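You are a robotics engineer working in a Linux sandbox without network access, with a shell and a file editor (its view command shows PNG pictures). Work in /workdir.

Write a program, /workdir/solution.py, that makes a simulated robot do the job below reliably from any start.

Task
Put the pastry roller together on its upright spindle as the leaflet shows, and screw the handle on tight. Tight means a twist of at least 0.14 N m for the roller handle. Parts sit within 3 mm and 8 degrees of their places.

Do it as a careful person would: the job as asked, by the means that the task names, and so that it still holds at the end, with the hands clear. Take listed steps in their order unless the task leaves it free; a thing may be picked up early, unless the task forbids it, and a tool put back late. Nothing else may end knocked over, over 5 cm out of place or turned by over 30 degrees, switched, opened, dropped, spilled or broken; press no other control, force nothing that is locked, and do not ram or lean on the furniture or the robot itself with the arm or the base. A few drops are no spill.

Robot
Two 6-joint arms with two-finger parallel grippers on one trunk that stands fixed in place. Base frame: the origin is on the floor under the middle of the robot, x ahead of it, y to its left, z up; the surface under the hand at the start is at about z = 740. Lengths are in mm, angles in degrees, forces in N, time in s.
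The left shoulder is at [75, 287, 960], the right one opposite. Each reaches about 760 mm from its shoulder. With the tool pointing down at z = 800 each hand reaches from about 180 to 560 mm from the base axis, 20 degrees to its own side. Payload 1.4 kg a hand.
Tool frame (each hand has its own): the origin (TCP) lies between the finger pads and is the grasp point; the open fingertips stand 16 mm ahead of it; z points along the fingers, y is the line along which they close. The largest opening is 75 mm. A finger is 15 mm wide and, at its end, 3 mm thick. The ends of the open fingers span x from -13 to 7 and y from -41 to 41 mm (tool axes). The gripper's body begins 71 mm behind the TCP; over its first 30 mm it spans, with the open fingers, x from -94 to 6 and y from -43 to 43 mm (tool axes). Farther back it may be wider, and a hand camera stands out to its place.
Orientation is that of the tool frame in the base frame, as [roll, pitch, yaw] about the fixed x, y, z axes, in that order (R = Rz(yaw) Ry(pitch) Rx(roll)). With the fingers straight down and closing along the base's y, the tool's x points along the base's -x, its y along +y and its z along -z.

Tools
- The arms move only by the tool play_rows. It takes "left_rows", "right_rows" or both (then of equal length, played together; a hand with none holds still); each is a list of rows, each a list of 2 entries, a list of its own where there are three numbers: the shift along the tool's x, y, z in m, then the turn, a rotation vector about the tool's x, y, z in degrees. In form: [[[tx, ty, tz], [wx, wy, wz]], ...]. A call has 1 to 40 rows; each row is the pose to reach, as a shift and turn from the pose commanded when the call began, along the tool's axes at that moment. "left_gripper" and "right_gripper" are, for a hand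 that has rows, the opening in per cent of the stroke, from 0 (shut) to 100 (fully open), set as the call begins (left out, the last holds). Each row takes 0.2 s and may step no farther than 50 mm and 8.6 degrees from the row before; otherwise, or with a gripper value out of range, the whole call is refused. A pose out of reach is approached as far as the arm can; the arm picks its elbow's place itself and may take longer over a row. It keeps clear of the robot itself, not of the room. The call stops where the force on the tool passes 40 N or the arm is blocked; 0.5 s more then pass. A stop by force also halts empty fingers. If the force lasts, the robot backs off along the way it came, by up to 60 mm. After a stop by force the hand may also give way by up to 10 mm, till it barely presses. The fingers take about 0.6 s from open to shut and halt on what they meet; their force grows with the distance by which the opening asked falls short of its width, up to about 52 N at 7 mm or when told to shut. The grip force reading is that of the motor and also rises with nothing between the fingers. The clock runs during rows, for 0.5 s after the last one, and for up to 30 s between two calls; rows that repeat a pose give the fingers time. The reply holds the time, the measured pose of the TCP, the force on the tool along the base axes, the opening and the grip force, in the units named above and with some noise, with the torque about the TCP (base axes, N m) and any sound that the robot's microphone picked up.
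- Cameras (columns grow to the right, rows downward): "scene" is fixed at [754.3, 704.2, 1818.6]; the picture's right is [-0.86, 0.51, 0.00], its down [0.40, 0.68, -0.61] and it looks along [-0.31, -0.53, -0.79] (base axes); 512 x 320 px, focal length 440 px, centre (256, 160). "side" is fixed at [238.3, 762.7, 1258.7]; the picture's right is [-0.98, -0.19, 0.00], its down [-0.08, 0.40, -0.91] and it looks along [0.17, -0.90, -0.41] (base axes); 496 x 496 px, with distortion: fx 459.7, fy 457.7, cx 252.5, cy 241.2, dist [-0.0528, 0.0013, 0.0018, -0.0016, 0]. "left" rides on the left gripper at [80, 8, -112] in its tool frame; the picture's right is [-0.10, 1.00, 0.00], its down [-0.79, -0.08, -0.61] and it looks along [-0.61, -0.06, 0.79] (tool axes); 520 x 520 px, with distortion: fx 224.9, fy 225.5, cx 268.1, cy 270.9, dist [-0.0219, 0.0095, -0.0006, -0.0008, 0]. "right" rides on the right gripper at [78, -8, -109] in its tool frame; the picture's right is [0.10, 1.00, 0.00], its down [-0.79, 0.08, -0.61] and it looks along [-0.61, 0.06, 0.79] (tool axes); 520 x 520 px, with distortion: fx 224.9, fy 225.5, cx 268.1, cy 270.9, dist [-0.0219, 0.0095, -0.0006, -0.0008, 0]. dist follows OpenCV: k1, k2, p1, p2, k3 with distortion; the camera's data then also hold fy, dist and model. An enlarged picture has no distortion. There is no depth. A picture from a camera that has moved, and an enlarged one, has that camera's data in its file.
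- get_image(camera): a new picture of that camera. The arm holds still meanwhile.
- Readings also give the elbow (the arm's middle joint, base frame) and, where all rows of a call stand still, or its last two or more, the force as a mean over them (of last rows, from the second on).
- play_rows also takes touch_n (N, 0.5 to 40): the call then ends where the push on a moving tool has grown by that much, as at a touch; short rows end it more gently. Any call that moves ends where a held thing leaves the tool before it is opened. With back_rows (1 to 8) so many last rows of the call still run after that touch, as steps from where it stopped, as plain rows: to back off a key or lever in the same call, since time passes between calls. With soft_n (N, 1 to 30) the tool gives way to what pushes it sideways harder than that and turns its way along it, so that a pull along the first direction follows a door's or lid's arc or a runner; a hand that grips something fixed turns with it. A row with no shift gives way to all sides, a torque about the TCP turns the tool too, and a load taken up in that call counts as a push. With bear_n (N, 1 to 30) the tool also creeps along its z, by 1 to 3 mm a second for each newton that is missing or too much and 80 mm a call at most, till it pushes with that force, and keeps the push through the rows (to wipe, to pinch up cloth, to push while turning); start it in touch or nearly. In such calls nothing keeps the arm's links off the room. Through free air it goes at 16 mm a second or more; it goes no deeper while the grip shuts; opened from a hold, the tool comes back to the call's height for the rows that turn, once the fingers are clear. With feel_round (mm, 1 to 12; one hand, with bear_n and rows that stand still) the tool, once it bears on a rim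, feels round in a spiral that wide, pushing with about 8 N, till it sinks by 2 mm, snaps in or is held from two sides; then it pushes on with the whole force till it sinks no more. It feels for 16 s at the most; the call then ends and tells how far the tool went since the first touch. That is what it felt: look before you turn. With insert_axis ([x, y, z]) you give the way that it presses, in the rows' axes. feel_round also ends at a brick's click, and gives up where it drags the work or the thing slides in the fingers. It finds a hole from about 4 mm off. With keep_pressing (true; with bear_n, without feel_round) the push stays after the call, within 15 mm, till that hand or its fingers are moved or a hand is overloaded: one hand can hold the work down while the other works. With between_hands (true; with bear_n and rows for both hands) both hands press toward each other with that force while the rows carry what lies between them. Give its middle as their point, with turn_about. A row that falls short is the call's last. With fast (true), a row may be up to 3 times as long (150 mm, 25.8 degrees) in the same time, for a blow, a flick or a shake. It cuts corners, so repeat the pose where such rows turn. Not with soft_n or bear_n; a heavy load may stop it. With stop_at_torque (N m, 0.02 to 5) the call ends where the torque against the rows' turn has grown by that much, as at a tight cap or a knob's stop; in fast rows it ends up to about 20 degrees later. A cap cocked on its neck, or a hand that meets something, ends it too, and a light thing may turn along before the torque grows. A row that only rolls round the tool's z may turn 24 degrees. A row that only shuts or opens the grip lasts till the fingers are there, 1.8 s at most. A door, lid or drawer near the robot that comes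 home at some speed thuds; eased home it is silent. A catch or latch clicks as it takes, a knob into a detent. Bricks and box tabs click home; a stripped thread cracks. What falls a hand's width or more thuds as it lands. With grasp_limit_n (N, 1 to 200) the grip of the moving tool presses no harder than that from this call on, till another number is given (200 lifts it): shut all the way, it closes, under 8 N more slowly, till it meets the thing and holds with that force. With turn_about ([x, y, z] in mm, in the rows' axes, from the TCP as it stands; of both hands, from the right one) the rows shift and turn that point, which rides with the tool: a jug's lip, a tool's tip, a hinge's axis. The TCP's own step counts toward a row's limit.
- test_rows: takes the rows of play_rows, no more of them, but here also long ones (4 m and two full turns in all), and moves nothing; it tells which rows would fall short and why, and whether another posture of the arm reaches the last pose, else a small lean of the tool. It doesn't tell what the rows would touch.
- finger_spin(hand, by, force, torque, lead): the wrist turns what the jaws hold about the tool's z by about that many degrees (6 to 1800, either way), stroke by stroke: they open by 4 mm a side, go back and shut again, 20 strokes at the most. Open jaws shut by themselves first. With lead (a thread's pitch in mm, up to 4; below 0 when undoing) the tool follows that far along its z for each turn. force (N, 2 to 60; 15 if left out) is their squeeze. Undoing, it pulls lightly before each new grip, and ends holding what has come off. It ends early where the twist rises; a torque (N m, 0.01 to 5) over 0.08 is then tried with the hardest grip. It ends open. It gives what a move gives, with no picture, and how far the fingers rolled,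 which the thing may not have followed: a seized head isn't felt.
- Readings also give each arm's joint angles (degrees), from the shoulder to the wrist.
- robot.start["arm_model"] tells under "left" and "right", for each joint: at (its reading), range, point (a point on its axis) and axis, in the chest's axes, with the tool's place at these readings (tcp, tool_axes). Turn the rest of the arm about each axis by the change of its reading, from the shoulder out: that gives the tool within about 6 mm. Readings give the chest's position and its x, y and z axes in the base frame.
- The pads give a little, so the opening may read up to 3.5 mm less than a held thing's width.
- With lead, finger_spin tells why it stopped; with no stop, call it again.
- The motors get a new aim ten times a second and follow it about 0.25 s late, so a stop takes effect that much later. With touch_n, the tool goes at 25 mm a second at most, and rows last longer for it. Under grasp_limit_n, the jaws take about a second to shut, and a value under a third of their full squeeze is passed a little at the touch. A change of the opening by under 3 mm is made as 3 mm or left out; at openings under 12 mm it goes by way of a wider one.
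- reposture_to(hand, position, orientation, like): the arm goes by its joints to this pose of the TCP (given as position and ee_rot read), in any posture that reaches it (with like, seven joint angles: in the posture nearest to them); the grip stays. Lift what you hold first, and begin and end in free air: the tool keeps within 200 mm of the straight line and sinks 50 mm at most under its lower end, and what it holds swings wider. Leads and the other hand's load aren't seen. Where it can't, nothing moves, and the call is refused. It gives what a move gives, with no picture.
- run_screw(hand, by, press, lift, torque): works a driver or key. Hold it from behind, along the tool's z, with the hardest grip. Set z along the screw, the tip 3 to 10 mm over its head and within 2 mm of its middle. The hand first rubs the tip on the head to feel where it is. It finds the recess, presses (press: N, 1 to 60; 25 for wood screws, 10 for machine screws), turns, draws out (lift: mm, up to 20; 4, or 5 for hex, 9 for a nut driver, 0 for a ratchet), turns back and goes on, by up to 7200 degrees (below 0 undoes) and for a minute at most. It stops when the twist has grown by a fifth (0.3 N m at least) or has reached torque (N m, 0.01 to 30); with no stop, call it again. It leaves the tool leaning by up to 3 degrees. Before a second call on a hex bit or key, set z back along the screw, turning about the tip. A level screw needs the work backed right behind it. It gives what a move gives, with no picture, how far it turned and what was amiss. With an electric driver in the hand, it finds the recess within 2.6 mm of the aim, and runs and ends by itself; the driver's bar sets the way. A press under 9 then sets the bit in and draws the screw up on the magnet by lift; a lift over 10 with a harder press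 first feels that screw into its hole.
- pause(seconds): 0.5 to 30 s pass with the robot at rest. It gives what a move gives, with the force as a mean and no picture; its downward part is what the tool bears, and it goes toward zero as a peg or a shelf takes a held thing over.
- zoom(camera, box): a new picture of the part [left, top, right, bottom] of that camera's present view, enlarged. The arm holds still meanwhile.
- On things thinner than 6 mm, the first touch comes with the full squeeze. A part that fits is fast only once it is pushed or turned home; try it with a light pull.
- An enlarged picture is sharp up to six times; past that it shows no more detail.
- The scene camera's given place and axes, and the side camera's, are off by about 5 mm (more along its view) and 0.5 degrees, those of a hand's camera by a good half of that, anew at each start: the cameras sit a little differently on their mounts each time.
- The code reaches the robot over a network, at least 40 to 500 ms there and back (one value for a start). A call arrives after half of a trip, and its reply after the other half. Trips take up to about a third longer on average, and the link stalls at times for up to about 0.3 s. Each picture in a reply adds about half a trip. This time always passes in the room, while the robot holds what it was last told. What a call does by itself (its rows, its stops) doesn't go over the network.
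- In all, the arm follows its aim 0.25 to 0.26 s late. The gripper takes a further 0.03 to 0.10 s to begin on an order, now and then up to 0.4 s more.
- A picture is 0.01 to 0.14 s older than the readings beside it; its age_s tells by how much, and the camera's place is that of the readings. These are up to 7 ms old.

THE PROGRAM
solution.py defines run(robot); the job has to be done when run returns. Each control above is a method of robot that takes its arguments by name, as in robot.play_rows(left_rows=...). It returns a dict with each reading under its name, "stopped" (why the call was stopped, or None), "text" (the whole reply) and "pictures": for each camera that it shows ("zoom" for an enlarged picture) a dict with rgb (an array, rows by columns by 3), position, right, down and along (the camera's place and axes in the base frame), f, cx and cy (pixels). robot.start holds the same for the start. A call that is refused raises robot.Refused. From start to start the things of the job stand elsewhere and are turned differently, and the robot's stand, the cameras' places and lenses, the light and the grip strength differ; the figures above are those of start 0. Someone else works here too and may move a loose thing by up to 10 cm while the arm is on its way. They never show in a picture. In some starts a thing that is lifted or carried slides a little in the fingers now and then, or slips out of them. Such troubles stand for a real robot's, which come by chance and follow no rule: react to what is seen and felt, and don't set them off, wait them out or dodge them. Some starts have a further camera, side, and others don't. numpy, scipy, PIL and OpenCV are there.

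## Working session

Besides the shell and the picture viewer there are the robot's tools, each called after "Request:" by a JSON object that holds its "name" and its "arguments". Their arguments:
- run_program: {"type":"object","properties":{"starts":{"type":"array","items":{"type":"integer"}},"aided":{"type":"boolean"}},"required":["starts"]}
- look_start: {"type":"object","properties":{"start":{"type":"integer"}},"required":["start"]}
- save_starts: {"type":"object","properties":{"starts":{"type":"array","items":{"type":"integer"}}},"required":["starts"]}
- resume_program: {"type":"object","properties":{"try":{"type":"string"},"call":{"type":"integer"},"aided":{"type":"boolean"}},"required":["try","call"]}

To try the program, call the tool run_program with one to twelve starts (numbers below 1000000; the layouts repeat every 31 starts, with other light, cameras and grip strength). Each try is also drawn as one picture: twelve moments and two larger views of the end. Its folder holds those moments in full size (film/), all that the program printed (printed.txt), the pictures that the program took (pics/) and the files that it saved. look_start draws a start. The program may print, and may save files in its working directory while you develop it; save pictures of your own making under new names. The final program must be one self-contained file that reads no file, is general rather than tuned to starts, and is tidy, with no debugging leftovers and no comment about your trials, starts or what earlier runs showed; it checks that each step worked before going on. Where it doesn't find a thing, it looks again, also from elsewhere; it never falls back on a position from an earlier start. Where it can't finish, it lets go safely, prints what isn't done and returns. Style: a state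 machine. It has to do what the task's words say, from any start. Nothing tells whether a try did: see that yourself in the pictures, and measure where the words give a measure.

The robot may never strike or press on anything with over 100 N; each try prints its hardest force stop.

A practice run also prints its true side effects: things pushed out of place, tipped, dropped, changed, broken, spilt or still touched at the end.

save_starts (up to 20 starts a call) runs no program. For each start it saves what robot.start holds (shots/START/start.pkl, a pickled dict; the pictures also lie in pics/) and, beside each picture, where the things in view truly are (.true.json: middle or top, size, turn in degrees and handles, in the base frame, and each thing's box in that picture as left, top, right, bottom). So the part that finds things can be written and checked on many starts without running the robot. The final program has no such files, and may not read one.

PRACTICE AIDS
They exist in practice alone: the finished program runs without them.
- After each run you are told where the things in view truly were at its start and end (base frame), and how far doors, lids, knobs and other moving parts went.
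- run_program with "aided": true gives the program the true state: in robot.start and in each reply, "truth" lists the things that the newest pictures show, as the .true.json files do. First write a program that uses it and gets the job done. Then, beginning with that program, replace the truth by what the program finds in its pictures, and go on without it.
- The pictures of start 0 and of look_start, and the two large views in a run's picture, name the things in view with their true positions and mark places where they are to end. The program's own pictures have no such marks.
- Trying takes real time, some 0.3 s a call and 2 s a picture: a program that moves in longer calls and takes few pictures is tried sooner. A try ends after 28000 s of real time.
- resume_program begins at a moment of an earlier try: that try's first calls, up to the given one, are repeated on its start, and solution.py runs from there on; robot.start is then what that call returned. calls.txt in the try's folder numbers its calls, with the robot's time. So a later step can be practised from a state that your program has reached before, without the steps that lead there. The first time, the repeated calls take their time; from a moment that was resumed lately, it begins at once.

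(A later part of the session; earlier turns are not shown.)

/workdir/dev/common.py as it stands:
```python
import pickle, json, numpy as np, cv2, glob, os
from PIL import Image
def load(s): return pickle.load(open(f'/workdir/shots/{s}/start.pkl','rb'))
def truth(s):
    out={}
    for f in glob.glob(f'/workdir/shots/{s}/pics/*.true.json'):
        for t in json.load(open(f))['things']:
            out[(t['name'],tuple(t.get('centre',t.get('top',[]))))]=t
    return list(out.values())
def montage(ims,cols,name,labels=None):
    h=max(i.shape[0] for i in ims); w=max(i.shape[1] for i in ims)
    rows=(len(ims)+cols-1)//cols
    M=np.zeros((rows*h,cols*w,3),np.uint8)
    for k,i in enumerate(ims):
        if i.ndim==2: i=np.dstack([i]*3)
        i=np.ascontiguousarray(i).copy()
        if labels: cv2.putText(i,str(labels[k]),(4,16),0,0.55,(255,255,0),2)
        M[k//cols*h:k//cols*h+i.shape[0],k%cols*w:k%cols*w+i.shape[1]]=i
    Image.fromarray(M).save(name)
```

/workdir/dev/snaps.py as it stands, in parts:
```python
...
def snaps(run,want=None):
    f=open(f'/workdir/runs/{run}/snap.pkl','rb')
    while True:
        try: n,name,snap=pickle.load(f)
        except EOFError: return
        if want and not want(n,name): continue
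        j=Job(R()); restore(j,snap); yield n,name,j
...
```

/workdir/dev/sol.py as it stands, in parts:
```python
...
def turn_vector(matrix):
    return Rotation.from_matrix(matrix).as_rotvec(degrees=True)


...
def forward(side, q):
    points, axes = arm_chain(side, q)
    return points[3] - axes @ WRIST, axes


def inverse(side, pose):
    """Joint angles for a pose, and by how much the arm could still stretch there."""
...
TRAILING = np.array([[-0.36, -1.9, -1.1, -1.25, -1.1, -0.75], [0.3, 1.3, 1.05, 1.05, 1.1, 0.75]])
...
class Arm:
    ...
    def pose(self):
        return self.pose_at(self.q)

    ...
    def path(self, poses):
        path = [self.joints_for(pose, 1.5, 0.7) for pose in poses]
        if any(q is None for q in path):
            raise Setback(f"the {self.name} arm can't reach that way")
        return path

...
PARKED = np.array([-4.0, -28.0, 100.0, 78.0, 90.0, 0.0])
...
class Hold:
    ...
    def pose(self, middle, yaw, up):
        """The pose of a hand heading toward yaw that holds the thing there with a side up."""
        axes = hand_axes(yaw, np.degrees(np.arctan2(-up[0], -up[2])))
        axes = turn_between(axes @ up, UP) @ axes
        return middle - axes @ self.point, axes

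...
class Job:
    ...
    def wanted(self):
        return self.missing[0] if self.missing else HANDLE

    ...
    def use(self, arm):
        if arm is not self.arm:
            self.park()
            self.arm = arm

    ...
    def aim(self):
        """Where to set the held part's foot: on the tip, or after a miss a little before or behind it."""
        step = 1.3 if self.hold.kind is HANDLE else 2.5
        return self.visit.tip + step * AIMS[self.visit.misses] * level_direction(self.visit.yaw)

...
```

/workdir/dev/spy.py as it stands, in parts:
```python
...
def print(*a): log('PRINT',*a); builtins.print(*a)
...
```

```bash
cd /workdir/runs; grep -rhoa "the commanded pose now lies.\{0,300\}" --include=*.txt . | sort | uniq -c | sort -rn | head -5; grep -h "STOP\|TEXT\|TEST" 029_*/log.txt | cut -c1-190 | awk '{k=$0; gsub(/[0-9]+/,"",k); if(!(k in s)){s[k]=1; print}}'; grep -c STOP 029_*/log.txt; grep -B14 -A6 "STOP" 029_start0/log.txt | cut -c1-170 | head -90
```

```text
      8 the commanded pose now lies on the row's line, as far along as 
    TEXT 1162 left hand out of reach, approached as far as the arm can: row 1 (row 1: the arm can't take that pose from this posture; short by 0.0 mm and 3.0 degrees)
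    STOP 1182 stopped in row 1 (right hand): the force on the tool passed its limit at 40 N (the readings are from after the stop); the commanded pose is now the me
    STOP 105 stopped in row 14 (right hand): the force on the tool changed by as much as was asked; the commanded pose now lies on the row's line, as far along as 
    TEST 478 left hand would fall short: row 1, 2, 3, 4, 5 (row 1: the arm is stretched; short by 37.0 mm and 2.0 degrees; another posture of the arm reaches the l
    TEST 501 left hand would fall short: row 1, 2, 3, 4, 5, 6 (row 1: the arm is stretched; short by 26.0 mm and 3.0 degrees; another posture of the arm reaches th
    TEXT 164 heard: thud
    TEXT 203 right hand out of reach, approached as far as the arm can: row 15 (row 15: the arm would meet the robot's body; short by 3.0 mm and 2.0 degrees)
    STOP 471 stopped in row 8 (left hand): the held thing left the tool; the commanded pose is now the measured one
029_start0/log.txt:1
029_start17/log.txt:0
029_start19/log.txt:0
029_start221/log.txt:0
029_start231/log.txt:0
029_start235/log.txt:3
029_start237/log.txt:0
029_start29/log.txt:1
enter call 1153 t 1684
    nudge 2 0.1
thread call 1159 t 1692
    TEXT 1162 left hand out of reach, approached as far as the arm can: row 1 (row 1: the arm can't take that pose from this posture; short by 0.0 mm and 3.0 degrees)
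inspect call 1164 t 1699
    fit_part #226 moved [ 4.1 -1.2 -3.9] axis [ 0.2  0.8 57.3] s 0.48
choose call 1165 t 1699 end collar
   right [ 323.1 -290.4  744.5] yaw 32 lean 25 roll 0 gap 50.0 syaw 36
approach call 1169 t 1706
    fit_part #228 moved [-1.4  0.   0.1] axis [ 1.  -0.2 57.3] s 0.71
take call 1174 t 1713
    settle 2 [ 0.4 -1.4 -0.4]
    nudge 2 0.4
    fit_part #229 moved [-0.6 -1.  -0.3] axis [ 1.1 -0.3 57.3] s 0.76
    STOP 1182 stopped in row 1 (right hand): the force on the tool passed its limit at 40 N (the readings are from after the stop); the commanded pose is now the me
   hold [ 3.  -0.  14.7] gap 25.8
align call 1184 t 1727
    settle 3 [-0.3  0.5 -5.1]
    settle 2 [-0.4  0.3  0.1]
    fit_part #230 moved [-0.4  0.3 -0.1] axis [ 1.5 -0.8 57.3] s 0.8
    fit_tip #230 moved [-3.7  0.1  3.4] axis [ 0.1 -1.1 57.3] s 0.63
```

```bash
cd /workdir/runs; grep -n "TEXT\|STOP" 029_start{17,19,29,221,231,237}/log.txt | cut -c1-170; echo; grep -B24 -A3 -m1 "44.5 mm" 029_start235/log.txt | cut -c1-220; echo ....; grep -A14 -m1 "no way was found" 029_start221/log.txt | cut -c1-120;  grep -B12 -m1 "no way was found" 029_start221/log.txt | cut -c1-120; tail -20 029_start221/log.txt | cut -c1-120
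```

```text
029_start29/log.txt:238:    STOP 471 stopped in row 8 (left hand): the held thing left the tool; the commanded pose is now the measured one
029_start237/log.txt:80:    TEXT 164 heard: thud
029_start237/log.txt:82:    TEXT 203 right hand out of reach, approached as far as the arm can: row 15 (row 15: the arm would meet the robot's body; short by 3.0 mm and 2

    nudge 0 1.0
retry call 209 t 280
align call 211 t 282
    settle 2 [ 1.  -0.2  2.7]
    fit_part #45 moved [ 0.  -0.2  0.1] axis [-0.   0.4 57.3] s 0.76
    fit_tip #45 moved [ 5. -5.  4.] axis [ 0.  -0.3 57.3] s 0.66
    ERR long s right [-1.  -0.3  0.5] miss [ 7.6 -0.4 17.5] tilt [-0.1  0.4]
    nudge 6 0.5
enter call 220 t 291
    nudge 0 0.5
thread call 222 t 294
inspect call 227 t 305
    fit_part #46 moved [0.7 0.3 0.2] axis [-0.4 -0.4 57.3] s 0.67
choose call 228 t 305 spiked wheel
   left [417.  289.5 746. ] yaw 28 lean 35 roll 0 gap 75.0 syaw -30
approach call 230 t 310
    fit_part #48 moved [ 5.  -0.4 -2.6] axis [-2.2 -0.1 57.3] s 0.64
take call 235 t 316
    settle 2 [3.1 3.7 3.7]
    nudge 2 0.6
    fit_part #49 moved [1.4 1.5 0.2] axis [-1.3 -1.  57.3] s 0.58
    settle 2 [0.6 0.9 0.3]
    nudge 0 1.0
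    fit_part #50 moved [-0.3 -0.1  0.1] axis [-1.3 -0.6 57.3] s 0.57
PRINT Setback: the fingers stand 44.5 mm apart and hold no spiked wheel.
recover call 248 t 335
survey call 251 t 342
choose call 282 t 383 spiked wheel
....
PRINT Setback: no way was found to take the short spacer.
recover call 271 t 422
survey call 271 t 422
choose call 305 t 467 short spacer
PRINT Setback: no way was found to take the short spacer.
recover call 305 t 467
survey call 305 t 467
choose call 333 t 510 short spacer
PRINT Setback: no way was found to take the short spacer.
recover call 333 t 510
survey call 333 t 510
choose call 364 t 552 short spacer
PRINT Setback: no way was found to take the short spacer.
recover call 364 t 552
survey call 364 t 552
align call 256 t 397
    settle 2 [ 1.   0.3 -0.1]
    fit_part #43 moved [-4.6 -0.4  1.6] axis [ 0.5 -0.2 57.3] s 0.56
    fit_tip #43 moved [-0.1 -0.7  0.1] axis [-0.2  0.3 57.3] s 0.65
    ERR spiked left [ 4.2 -0.1 -0.9] miss [ 1.5  0.7 26.1] tilt [ 0.5 -0.2]
    nudge 2 0.4
enter call 261 t 403
    nudge 0 0.3
thread call 265 t 409
inspect call 270 t 422
    fit_part #44 moved [ 7.1 -0.5 -1.9] axis [-0.9  0.1 57.3] s 0.57
choose call 271 t 422 short spacer
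PRINT Setback: no way was found to take the short spacer.
   right [626.7  -7.5 745. ] yaw 72 lean 53 roll 0 gap 46.0 syaw 34
approach call 2009 t 6423
choose call 2013 t 6433 short spacer
   left [628.5  48.9 745. ] yaw -69 lean 45 roll 0 gap 46.0 syaw -30
approach call 2015 t 6448
choose call 2019 t 6458 short spacer
   right [626.6  -5.8 745. ] yaw 42 lean 45 roll 0 gap 35.0 syaw 34
approach call 2021 t 6472
choose call 2025 t 6482 short spacer
   left [631.6  33.3 745. ] yaw -70 lean 48 roll 0 gap 46.0 syaw -30
approach call 2027 t 6497
choose call 2031 t 6508 short spacer
   right [626.9  -7.9 745. ] yaw 72 lean 53 roll 0 gap 46.0 syaw 34
approach call 2033 t 6523
choose call 2037 t 6533 short spacer
   left [627.5  48.  745. ] yaw -69 lean 45 roll 0 gap 46.0 syaw -30
approach call 2039 t 6548
give_up call 2043 t 6558
PRINT Not done: the short spacer is not on; the spiked wheel is not on; the long spacer is not on; the crimping wheel is
END 8026 s real 369 pics
```

```bash
cd /workdir/runs; awk '/choose.*end collar/{f=1} f' 029_start231/log.txt | grep -v "fit_part\|^recover\|^survey" | cut -c1-130 | head -75
```

```text
choose call 518 t 877 end collar
   left [697.3   4.7 744.5] yaw -25 lean 53 roll 0 gap 50.0 syaw -43
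approach call 520 t 882
choose call 525 t 893 end collar
PRINT Setback: no way was found to take the end collar.
choose call 552 t 935 end collar
   right [685.4   0.6 744.5] yaw 11 lean 53 roll 0 gap 50.0 syaw 20
approach call 552 t 935
choose call 559 t 951 end collar
   left [695.1  -0.9 744.5] yaw -25 lean 53 roll 0 gap 50.0 syaw -43
approach call 561 t 962
choose call 566 t 972 end collar
PRINT Setback: no way was found to take the end collar.
choose call 599 t 1023 end collar
   right [684.4  -1.4 744.5] yaw 11 lean 53 roll 0 gap 50.0 syaw 20
approach call 599 t 1023
choose call 605 t 1038 end collar
   left [694.1   3.2 744.5] yaw -25 lean 53 roll 0 gap 50.0 syaw -43
approach call 607 t 1049
choose call 612 t 1059 end collar
PRINT Setback: no way was found to take the end collar.
choose call 648 t 1114 end collar
   right [685.6  -1.3 744.5] yaw 11 lean 53 roll 0 gap 50.0 syaw 20
approach call 648 t 1114
choose call 655 t 1131 end collar
   left [694.7  -1.2 744.5] yaw -25 lean 53 roll 0 gap 50.0 syaw -43
approach call 657 t 1142
take call 662 t 1152
    settle 2 [1.1 2.9 3.7]
    nudge 2 1.1
PRINT Setback: the left arm can't reach that way.
choose call 693 t 1204 end collar
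   right [684.3  -2.6 744.5] yaw 10 lean 53 roll 0 gap 50.0 syaw 20
approach call 693 t 1204
choose call 699 t 1219 end collar
   left [695.9  -0.7 744.5] yaw -25 lean 53 roll 0 gap 50.0 syaw -43
approach call 701 t 1229
choose call 706 t 1240 end collar
PRINT Setback: no way was found to take the end collar.
choose call 742 t 1295 end collar
   right [683.8  -2.3 744.5] yaw 11 lean 53 roll 0 gap 50.0 syaw 20
approach call 742 t 1295
choose call 749 t 1311 end collar
   left [695.6  -0.7 744.5] yaw -25 lean 53 roll 0 gap 50.0 syaw -43
approach call 751 t 1322
choose call 756 t 1332 end collar
PRINT Setback: no way was found to take the end collar.
choose call 792 t 1389 end collar
   right [685.5  -2.1 744.5] yaw 10 lean 53 roll 0 gap 50.0 syaw 20
approach call 792 t 1389
choose call 799 t 1405 end collar
   left [694.8  -0.1 744.5] yaw -25 lean 53 roll 0 gap 50.0 syaw -43
approach call 801 t 1416
choose call 806 t 1427 end collar
PRINT Setback: no way was found to take the end collar.
choose call 833 t 1470 end collar
   right [686.2   0.3 744.5] yaw 11 lean 53 roll 0 gap 50.0 syaw 20
approach call 833 t 1470
choose call 839 t 1485 end collar
   left [694.1   3.6 744.5] yaw -25 lean 53 roll 0 gap 50.0 syaw -43
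approach call 841 t 1496
choose call 846 t 1506 end collar
PRINT Setback: no way was found to take the end collar.
choose call 882 t 1561 end collar
   right [685.   -1.3 744.5] yaw 11 lean 53 roll 0 gap 50.0 syaw 20
approach call 882 t 1561
choose call 889 t 1578 end collar
   left [695.   -1.  744.5] yaw -25 lean 53 roll 0 gap 50.0 syaw -43
approach call 891 t 1590
choose call 896 t 1600 end collar
PRINT Setback: no way was found to take the end collar.
choose call 920 t 1640 end collar
   left [687.8   1.5 744.5] yaw -25 lean 53 roll 0 gap 50.0 syaw -43
approach call 922 t 1647
choose call 927 t 1656 end collar
```

```bash
cd /workdir/runs; grep -B12 -A6 -m1 "TEST 478" 029_start235/log.txt | cut -c1-220; sed -n 466,480p 029_start235/calls.txt; cd ../dev; python3 - <<'E'
from snaps import *
for n,name,j in snaps('029_start235',lambda n,s:440<n<481):
    a=j.arms[0]; print(n,name,a.q,inverse(1,a.aim),a.aim[0],a.read[0],a.aim_known,a.lag.ravel(),a.offsets,a.shift)
E
```

```text
enter call 451 t 629
    nudge 8 1.2
thread call 463 t 640
inspect call 468 t 651
    fit_part #86 moved [ 0.8  1.  -0.3] axis [ 0.   0.1 57.3] s 0.64
choose call 469 t 651 spiked wheel
   left [711.2 202.8 746. ] yaw -8 lean 40 roll 0 gap 75.0 syaw -30
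approach call 471 t 656
    fit_part #88 moved [ 4.9 -0.  -2.7] axis [ 0.2 -0.  57.3] s 0.63
choose call 476 t 666 spiked wheel
   left [715.4 198.6 746. ] yaw -39 lean 48 roll 0 gap 75.0 syaw -30
approach call 476 t 666
    TEST 478 left hand would fall short: row 1, 2, 3, 4, 5 (row 1: the arm is stretched; short by 37.0 mm and 2.0 degrees; another posture of the arm reaches the l
PRINT Setback: the left arm would fall short of a pose.
recover call 478 t 668
survey call 478 t 668
    TEST 479 left hand would fall short: row 1, 2, 3, 4, 5 (row 1: the arm is stretched; short by 21.0 mm and 3.0 degrees; another posture of the arm reaches the l
PRINT Setback: the left arm would fall short of a pose.
recover call 479 t 668
466 648.6 s play_rows
467 648.6 s test_rows
468 651.4 s play_rows
469 651.5 s zoom
470 651.9 s test_rows
471 656.2 s play_rows
472 658.2 s play_rows
473 658.4 s test_rows
474 665.8 s play_rows
475 665.9 s get_image
476 666.1 s zoom
477 668.2 s play_rows
478 668.4 s test_rows
479 668.5 s test_rows
480 668.6 s test_rows
448 align [ -2.2 -31.3 103.   74.9  90.    0.3] (array([ -4. , -31.1, 103.7,  78.3,  87.8,  -0.9]), np.float64(151.00858711937565)) [ 237.5  306.8 1085.1] [ 252.1  307.  1094.7] True [-0.8 -2.3  1.9 -2.4 -2.2 -1.1  1.   0.6  4.9  1.1 -0.4  1.5] [-0.5  0.4 -0.9  2.  -1.2 -1.8] [ 5.6 -2.5 -2.3]
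451 enter [ -2.2 -31.3 103.   74.9  90.    0.3] (array([ -4. , -31.1, 103.7,  78.3,  87.8,  -0.9]), np.float64(151.00858711937565)) [ 237.5  306.8 1085.1] [ 252.1  307.  1094.7] True [-0.8 -2.3  1.9 -2.4 -2.2 -1.1  1.   0.6  4.9  1.1 -0.4  1.5] [-0.5  0.4 -0.9  2.  -1.2 -1.8] [ 5.6 -2.5 -2.3]
463 thread [ -2.2 -31.3 103.   74.9  90.    0.3] (array([ -4. , -31.1, 103.7,  78.3,  87.8,  -0.9]), np.float64(151.00858711937565)) [ 237.5  306.8 1085.1] [ 252.1  307.  1094.7] True [-0.8 -2.3  1.9 -2.4 -2.2 -1.1  1.   0.6  4.9  1.1 -0.4  1.5] [-0.5  0.4 -0.9  2.  -1.2 -1.8] [ 5.6 -2.5 -2.3]
468 inspect [ -2.2 -31.3 103.   74.9  90.    0.3] (array([ -4. , -31.1, 103.7,  78.3,  87.8,  -0.9]), np.float64(151.00858711937565)) [ 237.5  306.8 1085.1] [ 252.1  307.  1094.7] True [-0.8 -2.3  1.9 -2.4 -2.2 -1.1  1.   0.6  4.9  1.1 -0.4  1.5] [-0.5  0.4 -0.9  2.  -1.2 -1.8] [ 5.6 -2.5 -2.3]
469 choose [ -2.2 -31.3 103.   74.9  90.    0.3] (array([ -4. , -31.1, 103.7,  78.3,  87.8,  -0.9]), np.float64(151.00858711937565)) [ 237.5  306.8 1085.1] [ 252.1  307.  1094.7] True [-0.8 -2.3  1.9 -2.4 -2.2 -1.1  1.   0.6  4.9  1.1 -0.4  1.5] [-0.5  0.4 -0.9  2.  -1.2 -1.8] [ 5.6 -2.5 -2.3]
471 approach [ -2.2 -31.3 103.   74.9  90.    0.3] (array([ -4. , -31.1, 103.7,  78.3,  87.8,  -0.9]), np.float64(151.00858711937565)) [ 237.5  306.8 1085.1] [ 252.1  307.  1094.7] True [-0.8 -2.3  1.9 -2.4 -2.2 -1.1  1.   0.6  4.9  1.1 -0.4  1.5] [-0.5  0.4 -0.9  2.  -1.2 -1.8] [ 5.6 -2.5 -2.3]
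476 choose [ 8.9 81.9 13.8 41.8 90.8  2.5] (array([ 9.8, 74.3, 35. , 29.4, 90.7,  3.2]), np.float64(8.85536978369612)) [700.9 188.9 796.9] [713.5 198.3 826.4] True [-0.8 -2.3  2.7 -3.2 -2.2 -1.1  0.9 -0.2  4.9  1.1 -0.1  0.9] [-0.5  0.4 -0.9  2.  -1.2 -1.8] [ 5.6 -2.5  0.4]
476 approach [ 8.9 81.9 13.8 41.8 90.8  2.5] (array([ 9.8, 74.3, 35. , 29.4, 90.7,  3.2]), np.float64(8.85536978369612)) [700.9 188.9 796.9] [713.5 198.3 826.4] True [-0.8 -2.3  2.7 -3.2 -2.2 -1.1  0.9 -0.2  4.9  1.1 -0.1  0.9] [-0.5  0.4 -0.9  2.  -1.2 -1.8] [ 5.6 -2.5  0.4]
478 recover [ 8.9 81.9 13.8 41.8 90.8  2.5] (array([ 9.8, 74.3, 35. , 29.4, 90.7,  3.2]), np.float64(8.85536978369612)) [700.9 188.9 796.9] [713.5 198.3 826.4] True [-0.8 -2.3  2.7 -3.2 -2.2 -1.1  0.9 -0.2  4.9  1.1 -0.1  0.9] [-0.5  0.4 -0.9  2.  -1.2 -1.8] [ 5.6 -2.5  0.4]
478 survey [ 8.9 81.9 13.8 41.8 90.8  2.5] (array([ 9.8, 74.3, 35. , 29.4, 90.7,  3.2]), np.float64(8.85536978369612)) [700.9 188.9 796.9] [713.5 198.3 826.4] True [-0.8 -2.3  2.7 -3.2 -2.2 -1.1  0.9 -0.2  4.9  1.1 -0.1  0.9] [-0.5  0.4 -0.9  2.  -1.2 -1.8] [ 5.6 -2.5  0.4]
479 recover [ 8.9 81.9 13.8 41.8 90.8  2.5] (array([ 9.8, 74.3, 35. , 29.4, 90.7,  3.2]), np.float64(8.85536978369612)) [700.9 188.9 796.9] [713.5 198.3 826.4] True [-0.8 -2.3  2.7 -3.2 -2.2 -1.1  0.9 -0.2  4.9  1.1 -0.1  0.9] [-0.5  0.4 -0.9  2.  -1.2 -1.8] [ 5.6 -2.5  0.4]
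479 survey [ 8.9 81.9 13.8 41.8 90.8  2.5] (array([ 9.8, 74.3, 35. , 29.4, 90.7,  3.2]), np.float64(8.85536978369612)) [700.9 188.9 796.9] [713.5 198.3 826.4] True [-0.8 -2.3  2.7 -3.2 -2.2 -1.1  0.9 -0.2  4.9  1.1 -0.1  0.9] [-0.5  0.4 -0.9  2.  -1.2 -1.8] [ 5.6 -2.5  0.4]
480 recover [ 8.9 81.9 13.8 41.8 90.8  2.5] (array([ 9.8, 74.3, 35. , 29.4, 90.7,  3.2]), np.float64(8.85536978369612)) [700.9 188.9 796.9] [713.5 198.3 826.4] True [-0.8 -2.3  2.7 -3.2 -2.2 -1.1  0.9 -0.2  4.9  1.1 -0.1  0.9] [-0.5  0.4 -0.9  2.  -1.2 -1.8] [ 5.6 -2.5  0.4]
480 survey [ 8.9 81.9 13.8 41.8 90.8  2.5] (array([ 9.8, 74.3, 35. , 29.4, 90.7,  3.2]), np.float64(8.85536978369612)) [700.9 188.9 796.9] [713.5 198.3 826.4] True [-0.8 -2.3  2.7 -3.2 -2.2 -1.1  0.9 -0.2  4.9  1.1 -0.1  0.9] [-0.5  0.4 -0.9  2.  -1.2 -1.8] [ 5.6 -2.5  0.4]
```

```bash
cd /workdir/runs/029_start235; ls film; ls pics | tail -6; cat pics/$(ls pics | grep json | tail -1) | head -c 700; cd ../../dev; python3 - <<'E'
from common import *
d='/workdir/runs/029_start235/'
f=sorted(glob.glob(d+'film/*.png'))[-1]; P=sorted(glob.glob(d+'pics/*.png'))[-2:]
ims=[np.array(Image.open(x).convert('RGB')) for x in [f]+P]; print([i.shape for i in ims])
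montage(ims,3,'m1.png')
E
```

```text
00_0s.png
01_24s.png
02_66s.png
03_96s.png
04_130s.png
05_165s.png
06_229s.png
07_286s.png
08_357s.png
09_427s.png
10_592s.png
11_672s.png
513_zoom.json
513_zoom.png
520_left.json
520_left.png
521_zoom.json
521_zoom.png
{"position": [580.9, 220.7, 853.7], "right": [0.185, 0.9818, 0.0447], "down": [0.1581, -0.0746, 0.9846], "along": [0.9699, -0.1751, -0.169], "f": 1173.6, "cx": 313.0, "cy": 869.4, "age_s": 0.048}[(400, 640, 3), (520, 520, 3), (520, 520, 3)]
```

View /workdir/runs/029_start235/film.png

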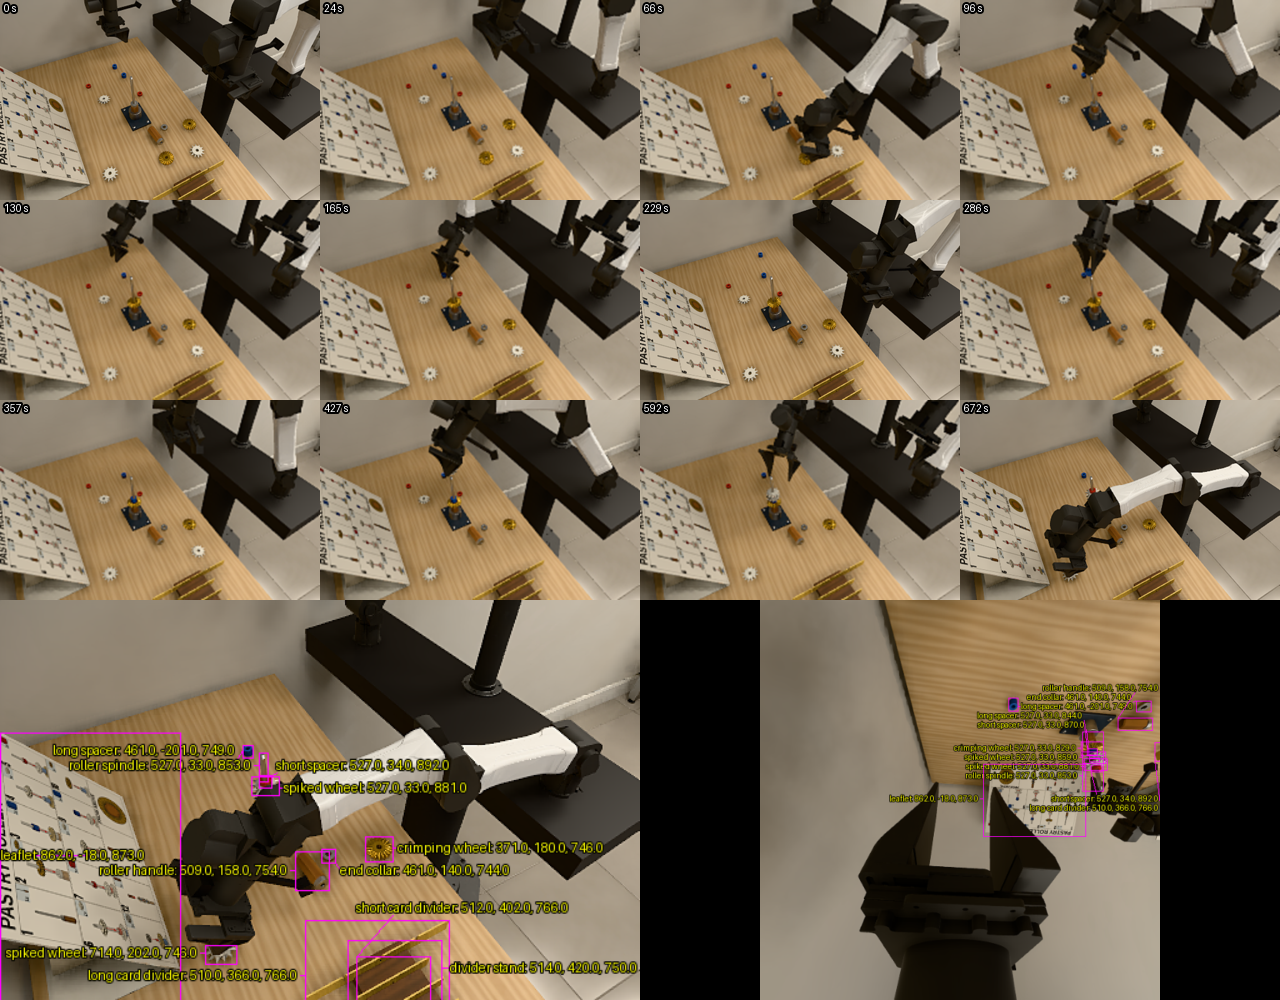

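```bash
cd /workdir/dev; cat > t44.py <<'E'
from snaps import *
import sys
last=[None,None]
for n,name,j in snaps(sys.argv[1],lambda n,s:n<int(sys.argv[3])):
    k=int(sys.argv[2]); a=j.arms[k]
    if last[k] is None or abs(a.q-last[k]).max()>0.5:
        print(n,name,a.q,'dq',inverse(a.side,a.aim)[0]-a.q,'dp',a.aim[0]-a.read[0],a.forth,a.aim_known); last[k]=a.q
E
python3 t44.py 029_start235 0 480
```

```text
0 calibrate [ 2.6  4.3 92.5 82.1 90.9  2.4] dq [0. 0. 0. 0. 0. 0.] dp [0. 0. 0.] [0 0 0 0 0 0] False
44 choose [ -3.5 -28.9  99.5  78.   90.5   0.2] dq [-0.7 -0.3 -1.   1.2  0.4  0.7] dp [-4.2  2.8  4.2] [0 0 0 1 1 1] True
49 take [  3.8  31.4 111.5   2.7  81.2 -12.8] dq [ 0.4  1.2  0.5 -1.3 -0.8 -0.8] dp [-2.5 -5.2 -9.4] [1 1 1 0 0 0] True
59 align [  3.9  33.8 109.1   3.5  80.9 -12.3] dq [-0.4 -2.3 -1.1  1.1 -0.7  0.5] dp [ 8.9  0.1 21.9] [0 0 0 1 0 1] True
73 enter [29.9 35.6 57.4 48.7 90.5  1.7] dq [-0.5 -2.2  0.1 -1.9 -0.7  0.5] dp [ 5.  -0.3 23.5] [0 0 1 0 0 1] True
77 thread [29.9 34.2 67.6 39.8 90.5  1.8] dq [-0.5 -2.6  0.8 -2.  -0.7  0.5] dp [ 4.1 -0.2 22.3] [0 0 1 0 0 1] True
82 inspect [29.8 22.7 98.  20.5 91.2  1.8] dq [-0.2 -2.2  1.3 -1.9  0.8  0.2] dp [ 3.6  2.1 13.3] [0 0 1 0 1 1] True
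85 approach [ -3.2 -30.4 100.9  77.4  90.2   0.5] dq [-1.4  0.1  0.4  1.7 -1.3 -1.3] dp [-7.2  1.2 -4.9] [0 0 1 1 0 0] True
173 choose [ 15.4 -14.7 136.   47.   91.1   4.8] dq [ 0.1 -2.3  2.8 -0.2 -0.1  1. ] dp [-12.1   2.1  -4.9] [0 0 1 0 1 1] True
175 approach [ -2.4 -29.8 101.8  76.6  89.5   0.7] dq [-1.7 -0.4 -0.5  3.2 -1.9 -1.9] dp [-12.9   0.5  -0.6] [0 0 0 1 0 0] True
235 take [  7.7  14.  135.5  -2.1 110.6  32.1] dq [ 0.8  0.7  3.8 -1.9 -0.   1.2] dp [-20.9  -2.9 -18. ] [1 1 1 0 1 1] True
248 recover [  7.1  26.4 136.5 -14.4 111.1  32.2] dq [ 0.5  2.1  3.7 -2.9 -2.1  1.2] dp [-25.2  -6.5 -21.9] [0 1 1 0 0 1] True
251 survey [  7.2  16.5 132.5  -1.1 109.6  32.6] dq [ 0.3 -2.   2.   1.  -0.6  0.7] dp [-12.3  -2.8   0.7] [0 0 0 1 0 1] True
282 choose [ -1.8 -30.  103.4  75.8  90.    2. ] dq [-1.9 -0.5 -0.6  3.2 -0.6 -0.5] dp [-13.    4.2  -0.2] [0 0 0 1 1 1] True
289 take [ 11.   20.2 124.1  17.6 123.4  66.7] dq [ 1.   0.7  3.8 -1.9 -0.3  1.3] dp [-20.2  -3.6 -18.4] [1 1 1 0 1 1] True
304 align [ 10.3  20.8 123.9  21.7 123.3  66.7] dq [ 0.4 -1.9  1.9  0.9 -1.8  1.1] dp [-11.6  -6.    0.7] [0 0 0 1 0 1] True
319 enter [29.7 38.9 51.2 53.8 90.4  1.5] dq [ 0.1 -4.   5.8 -3.  -1.8  1.5] dp [-10.9  -2.1   5.7] [0 0 1 0 0 1] True
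323 retry [29.7 36.4 61.5 45.2 90.5  1.6] dq [ 0.  -3.4  5.9 -2.9 -1.9  1.5] dp [-12.7  -0.8  -0.8] [0 0 1 0 0 1] True
325 align [29.8 37.9 56.2 49.6 90.4  1.7] dq [ 0.   0.   3.3  0.1 -1.8  1.3] dp [-12.8  -0.1 -20.5] [0 1 0 1 0 1] True
330 enter [30.2 39.4 50.1 54.2 91.6  1.7] dq [-0.2 -4.4  6.4 -3.8 -2.6  1.5] dp [-9.9 -2.5  7.1] [0 0 1 0 0 1] True
342 thread [29.7 32.5 70.7 36.1 89.8  1.8] dq [-0.  -3.2  4.6 -2.5 -2.   1.4] dp [-11.   -1.5   3.5] [0 0 1 0 0 1] True
347 inspect [29.5 23.8 99.2 20.1 90.9  2. ] dq [ 0.6 -2.9  4.2 -2.3 -0.3  1.1] dp [-12.3  -0.9   2. ] [0 0 1 0 1 1] True
353 take [42.4 45.2 90.2 11.6 90.4  0.8] dq [ 1.2  0.3  4.4 -0.2 -1.5  2.6] dp [-32.5   7.4 -24.7] [0 1 1 1 0 1] True
363 align [42.9 43.1 87.6 12.  89.7  1.7] dq [ 1.3 -3.1  1.9  0.4 -1.5  2.5] dp [-16.6  -9.8  16. ] [0 0 0 1 0 1] True
371 enter [30.2 36.2 56.7 50.6 91.5  1.8] dq [-0.1 -3.8  5.7 -3.  -2.2  1.5] dp [-10.9  -1.7   4. ] [0 0 1 0 0 1] True
375 thread [30.3 34.6 65.4 43.  91.5  1.8] dq [-0.1 -3.5  5.3 -2.7 -2.2  1.4] dp [-11.4  -0.7   3.1] [0 0 1 0 0 1] True
380 inspect [29.7 21.9 99.8 21.5 90.8  1.9] dq [ 0.4 -2.7  3.7 -1.8 -1.8  1.1] dp [-13.2  -2.6   1.6] [0 0 1 0 0 1] True
383 approach [ -2.2 -31.3 103.   74.9  90.    0.3] dq [-1.9  0.1  0.8  3.4 -2.2 -1.2] dp [-14.6  -0.2  -9.6] [0 0 1 1 0 0] True
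476 choose [ 8.9 81.9 13.8 41.8 90.8  2.5] dq [  0.9  -7.5  21.3 -12.3  -0.1   0.7] dp [-12.6  -9.4 -29.5] [1 1 0 0 1 1] True
```

```bash
cd /workdir/dev; ls ../runs/*/moves.pkl -s; cat > t45.py <<'E'
from snaps import *
import sys, matplotlib; matplotlib.use('Agg'); import matplotlib.pyplot as plt
E
python3 -c "import matplotlib" ; cat > t45.py <<'E'
from snaps import *
import sys
for run in sys.argv[1:]:
  M=pickle.load(open(f'/workdir/runs/{run}/moves.pkl','rb'))
  for side in (1,-1):
    print(run,side)
    for m in M:
        if m['side']==side and (m['state']=='approach' and m['rows']>6):
            print('  ',m['call'],m['rows'],m['forth'],m['a1']-m['q1'],forward(side,m['a1'])[0]-forward(side,m['q1']+TRAILING[m['forth'],range(6)])[0],turn_vector(forward(side,m['a1'])[1]@forward(side,m['q1']+TRAILING[m['forth'],range(6)])[1].T))
E
python3 t45.py 027_start5 027_start11
```

```text
 48 ../runs/024_start2/moves.pkl
 32 ../runs/025_start2/moves.pkl
  8 ../runs/026_start0/moves.pkl
  8 ../runs/026_start11/moves.pkl
  8 ../runs/026_start17/moves.pkl
  8 ../runs/026_start19/moves.pkl
  8 ../runs/026_start29/moves.pkl
  8 ../runs/026_start5/moves.pkl
164 ../runs/027_start0/moves.pkl
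180 ../runs/027_start11/moves.pkl
472 ../runs/027_start17/moves.pkl
 72 ../runs/027_start19/moves.pkl
132 ../runs/027_start29/moves.pkl
172 ../runs/027_start5/moves.pkl
027_start5 1
   33 21 [1 1 1 0 0 0] [ 0.3  1.5  0.4 -1.2 -1.1 -1. ] [ 3.9 -1.4  1.9] [-0.  -0.5 -0.2]
   55 16 [1 1 0 0 0 0] [ 0.4  1.4 -1.  -0.6 -1.  -1.1] [-1.8  2.3 -2. ] [ 0.6  0.2 -0.3]
   72 14 [0 0 1 0 0 0] [-0.3 -2.   1.  -1.4 -0.8 -0. ] [ 0.8 -0.2  1.1] [-0.3 -0.2  0.7]
   121 21 [1 1 1 0 0 0] [ 0.3  1.3  0.6 -1.5 -1.  -0.9] [ 3.7 -1.9  2.4] [-0.2 -0.7 -0.1]
   169 25 [1 1 0 0 0 0] [ 0.3  1.4 -1.3 -1.5 -1.  -0.9] [ 1.9 -0.1  1.2] [ 0.1 -0.4 -0. ]
   242 35 [1 1 0 0 0 0] [ 0.3  1.6 -0.8 -1.1 -1.  -0.7] [-2.8  1.  -4.9] [0.4 0.7 0. ]
027_start5 -1
   100 24 [1 1 0 0 1 1] [ 0.3  1.3 -1.1 -1.2  1.1  0.5] [ 0.3 -0.2  0.3] [-0.2 -0.1  0.2]
   150 33 [1 1 0 0 1 1] [ 0.3  1.8 -1.9 -0.8  1.4  0.6] [ 0.5 -0.4 -1. ] [-0.4 -0.  -0. ]
   187 35 [1 1 0 0 1 0] [ 0.3  2.2 -1.8 -0.4  1.2  0.2] [-2.8 -0.4 -8.3] [ 0.2  1.2 -0.6]
   221 8 [0 1 1 1 0 0] [-0.3  0.8  1.4  0.1 -1.2 -0.7] [1.7 2.2 2.8] [ 0.8 -0.8  0.1]
   265 33 [1 1 0 1 1 1] [ 0.4  1.1 -0.2  0.1  1.   0.6] [ 0.7  0.8 -2.2] [ 0.2 -0.3  0.2]
027_start11 1
   56 27 [1 1 0 0 0 1] [ 0.5  1.4 -1.  -1.5 -0.5  0.6] [ 0.3  0.1 -1.4] [ 0.6 -0.3 -0. ]
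   81 17 [0 1 1 1 0 1] [-0.2  1.1  0.9  0.5 -0.1  0.8] [4.6 0.1 3.2] [ 0.4 -1.2  0.4]
   123 23 [1 1 0 0 0 1] [ 0.5  1.8 -1.8 -1.1 -0.8  0.4] [ 2.4 -0.8 -0.3] [ 0.4 -0.2 -0.3]
   142 16 [0 1 1 0 1 0] [-0.5  1.2  0.8 -1.1  0.7 -0.5] [ 1.2 -1.5  1.9] [-0.5  0.   0.1]
   218 25 [0 1 1 1 0 1] [-0.5  1.4  0.7  0.9  0.2  0.7] [5.6 0.3 1. ] [ 0.3 -1.2  0.7]
   256 8 [1 1 0 1 1 1] [ 0.4  1.3 -1.2  0.8  0.8  0.7] [ 0.5 -1.9  0.6] [-0.3 -0.1 -0.3]
027_start11 -1
   35 19 [1 1 1 0 0 0] [ 0.4  1.5  0.4 -1.3 -0.6 -0.6] [4.2 1.4 1.8] [-0.1 -0.6 -0.2]
   105 23 [1 1 1 0 1 0] [ 0.3  1.3  0.6 -1.1  0.9 -1. ] [1.4 2.1 1.6] [ 0.3 -0.1  0.3]
   160 29 [1 1 0 0 0 0] [ 0.   1.6 -1.4 -1.2 -0.6 -0.7] [ 3.9 -1.1 -1.1] [-0.2 -0.4 -0.5]
   177 30 [0 1 0 1 1 0] [-0.4  1.4 -1.1  0.9  0.9 -0.8] [ 0.2  0.4 -0.8] [0.2 0.  0.1]
   197 15 [1 1 1 0 0 0] [ 0.3  1.3  0.6 -1.  -1.1 -0.8] [1.2 1.8 1.9] [ 0.2 -0.2  0.1]
   276 32 [1 1 0 0 0 1] [ 0.3  2.  -1.6 -0.1 -1.1  0.7] [-4.7 -1.4 -3.5] [-0.3  1.4  0.1]
   294 44 [0 1 1 0 0 1] [-0.5  1.3  0.4 -0.5 -1.1  0.7] [ 1.4 -0.7  2.3] [-0.  0. -0.]Traceback (most recent call last):
  File "<string>", line 1, in <module>
    import matplotlib
ModuleNotFoundError: No module named 'matplotlib'
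```

```bash
cd /workdir/dev; cat > t46.py <<'E'
from snaps import *
import sys
for run in sys.argv[1:]:
  out=[[],[]]
  if os.path.exists(f'/workdir/runs/{run}/moves.pkl'):
    for m in pickle.load(open(f'/workdir/runs/{run}/moves.pkl','rb')):
        if abs(m['q1']-PARKED).max()<6 and abs(m['q0']-m['q1']).max()>5:
            s=m['side']; e=forward(s,m['q1']+TRAILING[m['forth'],range(6)]); a=forward(s,m['a1']); out[s<0].append((m['call'],np.r_[a[0]-e[0],turn_vector(a[1]@e[1].T)]))
  else:
    last=[0,0]
    for n,name,j in snaps(run,lambda n,s:s in('choose','approach')):
        for k,a in enumerate(j.arms):
            if abs(a.q-PARKED).max()<9 and abs(a.q-last[k]).max()>0.3:
                last[k]=a.q; e=forward(a.side,a.q+TRAILING[a.forth,range(6)]); out[k].append((n,np.r_[a.aim[0]-e[0],turn_vector(a.aim[1]@e[1].T)]))
  for k in (0,1):
    print(run,k,len(out[k]))
    for n,d in out[k][::max(1,len(out[k])//5)]: print('   ',n,d)
E
python3 t46.py 027_start17 029_start0 029_start231 029_start221
```

```text
027_start17 0 109
    19 [ 3.  -2.1 -5.1 -0.4  1.5 -0.3]
    486 [-1.9 -0.3  3.8  0.2 -0.7  0. ]
    675 [-2.   0.   2.3  0.4 -0.7  0.1]
    864 [-0.9  0.7  1.2  0.4 -0.5  0.3]
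    1053 [-2.1 -0.   2.8  0.4 -0.5  0.2]
    1242 [-2.2  0.9  1.   0.5 -0.6  0.2]
027_start17 1 109
    31 [ 2.6 -0.7 -4.4  0.5  1.7  0.2]
    490 [ 4.2  3.5 -4.2  0.7  1.7  1.4]
    679 [ 3.5  4.  -5.4  0.7  1.5  1.7]
    868 [ 2.8  2.1 -3.3  0.6  1.4  1.1]
    1057 [ 0.6  3.  -3.3  0.6  1.7  1.3]
    1246 [ 3.3  2.2 -3.3  0.8  1.9  1.2]
029_start0 0 10
    44 [ 3.2 -4.6 -5.  -0.9  1.7 -0.8]
    192 [ 1.   0.  -5.  -0.1  1.8  0.4]
    485 [ 2.   2.  -7.4  0.1  1.9  0.4]
    839 [ 4.7 -0.5 -6.4 -0.6  2.  -0.3]
    1029 [ 2.3  2.9 -2.8  0.3  2.  -0.1]
029_start0 1 9
    44 [ 3.6  2.5 -2.9  1.   1.6  0.5]
    190 [ 0.3 -2.9 -4.9  0.1  1.6  0. ]
    295 [ 0.5  0.3 -5.   0.7  1.9  0.2]
    406 [ 5.3 -1.9 -2.7 -0.   1.6 -0.2]
    487 [ 2.6 -1.9 -5.1  0.2  1.7 -0.1]
    752 [ 6.2 -1.1 -5.7 -0.7  1.6  0.7]
    841 [ 1.9  0.3 -7.2  0.7  1.8  0.1]
    1021 [ 3.4  2.3 -5.5  1.3  1.7  0.5]
    1118 [ 3.8 -1.5 -3.6 -0.1  1.6 -0.1]
029_start231 0 14
    44 [ 2.4 -2.1 -5.3 -1.   1.8 -0.5]
    290 [ 3.6 -2.9 -5.6 -0.9  1.9 -1. ]
    599 [ 3.6 -1.8 -5.6 -1.   2.2 -0.3]
    693 [ 3.7 -0.5 -7.  -0.5  2.3  0. ]
    792 [ 3.5 -1.5 -6.1 -0.6  1.9 -0.3]
    882 [ 2.6 -1.7 -5.3 -0.8  1.8 -0.2]
    963 [ 2.8 -2.  -5.9 -0.8  1.8 -1. ]
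029_start231 1 13
    44 [ 2.7  0.5 -5.3  0.6  1.9  0. ]
    520 [ 3.7 -0.9 -3.8  0.4  1.5 -0.4]
    607 [ 2.3 -1.  -4.6 -0.2  1.9 -0.3]
    701 [ 2.6 -2.1 -4.3 -0.3  1.8 -0.2]
    801 [ 2.8 -1.7 -5.2 -0.2  1.7 -0.1]
    891 [ 1.3 -1.4 -4.7 -0.4  1.6 -0.3]
    971 [ 0.9 -1.9 -4.  -0.4  1.5 -0.3]
029_start221 0 133
    44 [ 4.6 -0.4 -6.1 -0.5  1.7  0.2]
    689 [ 2.1  0.8 -5.4 -0.2  1.7  0.2]
    1001 [ 3.1  0.7 -3.8 -0.2  1.6  0.1]
    1325 [ 3.2 -0.8 -4.5 -0.1  1.7  0.1]
    1661 [ 3.3 -0.4 -3.4  0.1  1.4  0.2]
    2009 [ 4.2  0.2 -3.9  0.   1.6  0.5]
029_start221 1 135
    44 [ 1.7  0.2 -4.7  0.4  2.   0.2]
    719 [ 3.2  0.6 -3.3 -0.   1.5  0.3]
    1055 [ 2.2 -0.6 -3.3  0.1  1.7 -0.2]
    1379 [ 2.1  0.5 -4.2  0.1  1.7  0.1]
    1715 [ 1.5 -0.  -4.5  0.   1.6  0.2]
```

```bash
cd /workdir/dev; head -8 ../runs/029_start221/log.txt | cut -c1-400; python3 - <<'E'
from snaps import *
for n,name,j in snaps('029_start221',lambda n,s:(s=='align' and n<300) or n in(2013,2019)):
    print(n,name,j.arm.name,j.wanted.name,[a.shift for a in j.arms],j.arm.pose[0],j.arm.lens.origin)
import cv2
d='/workdir/runs/029_start221/'
P=sorted(glob.glob(d+'pics/*.png'),key=lambda p:int(os.path.basename(p).split('_')[0]))[-2:]
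ims=[np.array(Image.open(x).convert('RGB'))[::-1,::-1] for x in P]+[np.array(Image.open(d+'clutter.png').convert('RGB'))]
montage(ims,3,'m1.png')
E
```

```text
calibrate call 0 t 0
    fingers (array([ 2.2,  0.7, -2. ]), np.float64(0.833725483754335))
    fingers (array([-0.7, -0.9,  2.8]), np.float64(0.7699264015479784))
   [(array([-0.4,  0. , -0.7, -0.1, -1.7, -1.9]), array([-2.8, -1.3,  2. ]), array([ 1.9, -1.1, -2.2])), (array([-0.4, -0.2, -1.1, -0.9, -1.3, -0.3]), array([-10.8,   0.2,  -1.5]), array([-0.6,  0.8,  2.9]))] [537.4  23.2 744. ] ['cr', 'cr', 'en', 'lo', 'lo', 'ro', 'sh', 'sh', 'sp', 'sp', 'sp']
choose call 44 t 61 crimping wheel
   left [443.3  51.3 746. ] yaw -33 lean 40 roll 0 gap 75.0 syaw -30
approach call 44 t 61
    fit_part #15 moved [1.9 0.7 0.3] axis [ 0.2  0.1 57.3] s 0.69
57 align left crimping wheel [array([-2.8, -1.3,  1.8]), array([-10.8,   0.2,  -1.5])] [438.8  52.5 798.4] [332.4 126.9 791.5]
91 align left long spacer [array([-2.8, -1.3,  1.3]), array([-10.8,   0.2,  -1.5])] [348.1  12.8 814.3] [254.4 114.7 790.1]
128 align left spiked wheel [array([-2.8, -1.3,  4.7]), array([-10.8,   0.2,  -1.5])] [463.4 183.5 814.4] [332.2 225.5 791.6]
141 align left spiked wheel [array([-2.8, -1.3,  4.7]), array([-10.8,   0.2,  -1.5])] [536.5  24.4 992.8] [ 421.4   99.2 1040.6]
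186 align right short spacer [array([-2.8, -1.3,  4.7]), array([-10.8,   0.2,   0.4])] [ 525.7 -184.6  802.4] [ 399.3 -222.5  778.2]
213 align right short spacer [array([-2.8, -1.3,  4.7]), array([-10.8,   0.2,   0.4])] [533.9  19.  989. ] [ 423.9  -61.8 1011.9]
247 align left spiked wheel [array([-2.8, -1.3,  4.7]), array([-10.8,   0.2,   0.4])] [541.4 218.5 810. ] [405.3 245.3 793.2]
256 align left spiked wheel [array([-2.8, -1.3,  4.7]), array([-10.8,   0.2,   0.4])] [537.9  24.7 991.8] [ 422.6   97.5 1039.5]
2013 choose right short spacer [array([-2.8, -1.3,  4.7]), array([-10.8,   0.2,   0.4])] [624.2 -15.  807. ] [ 589.8 -145.4  808.1]
2019 choose left short spacer [array([-2.8, -1.3,  4.7]), array([-10.8,   0.2,   0.4])] [624.7  56.3 805.2] [579.8 186.9 827.8]
```

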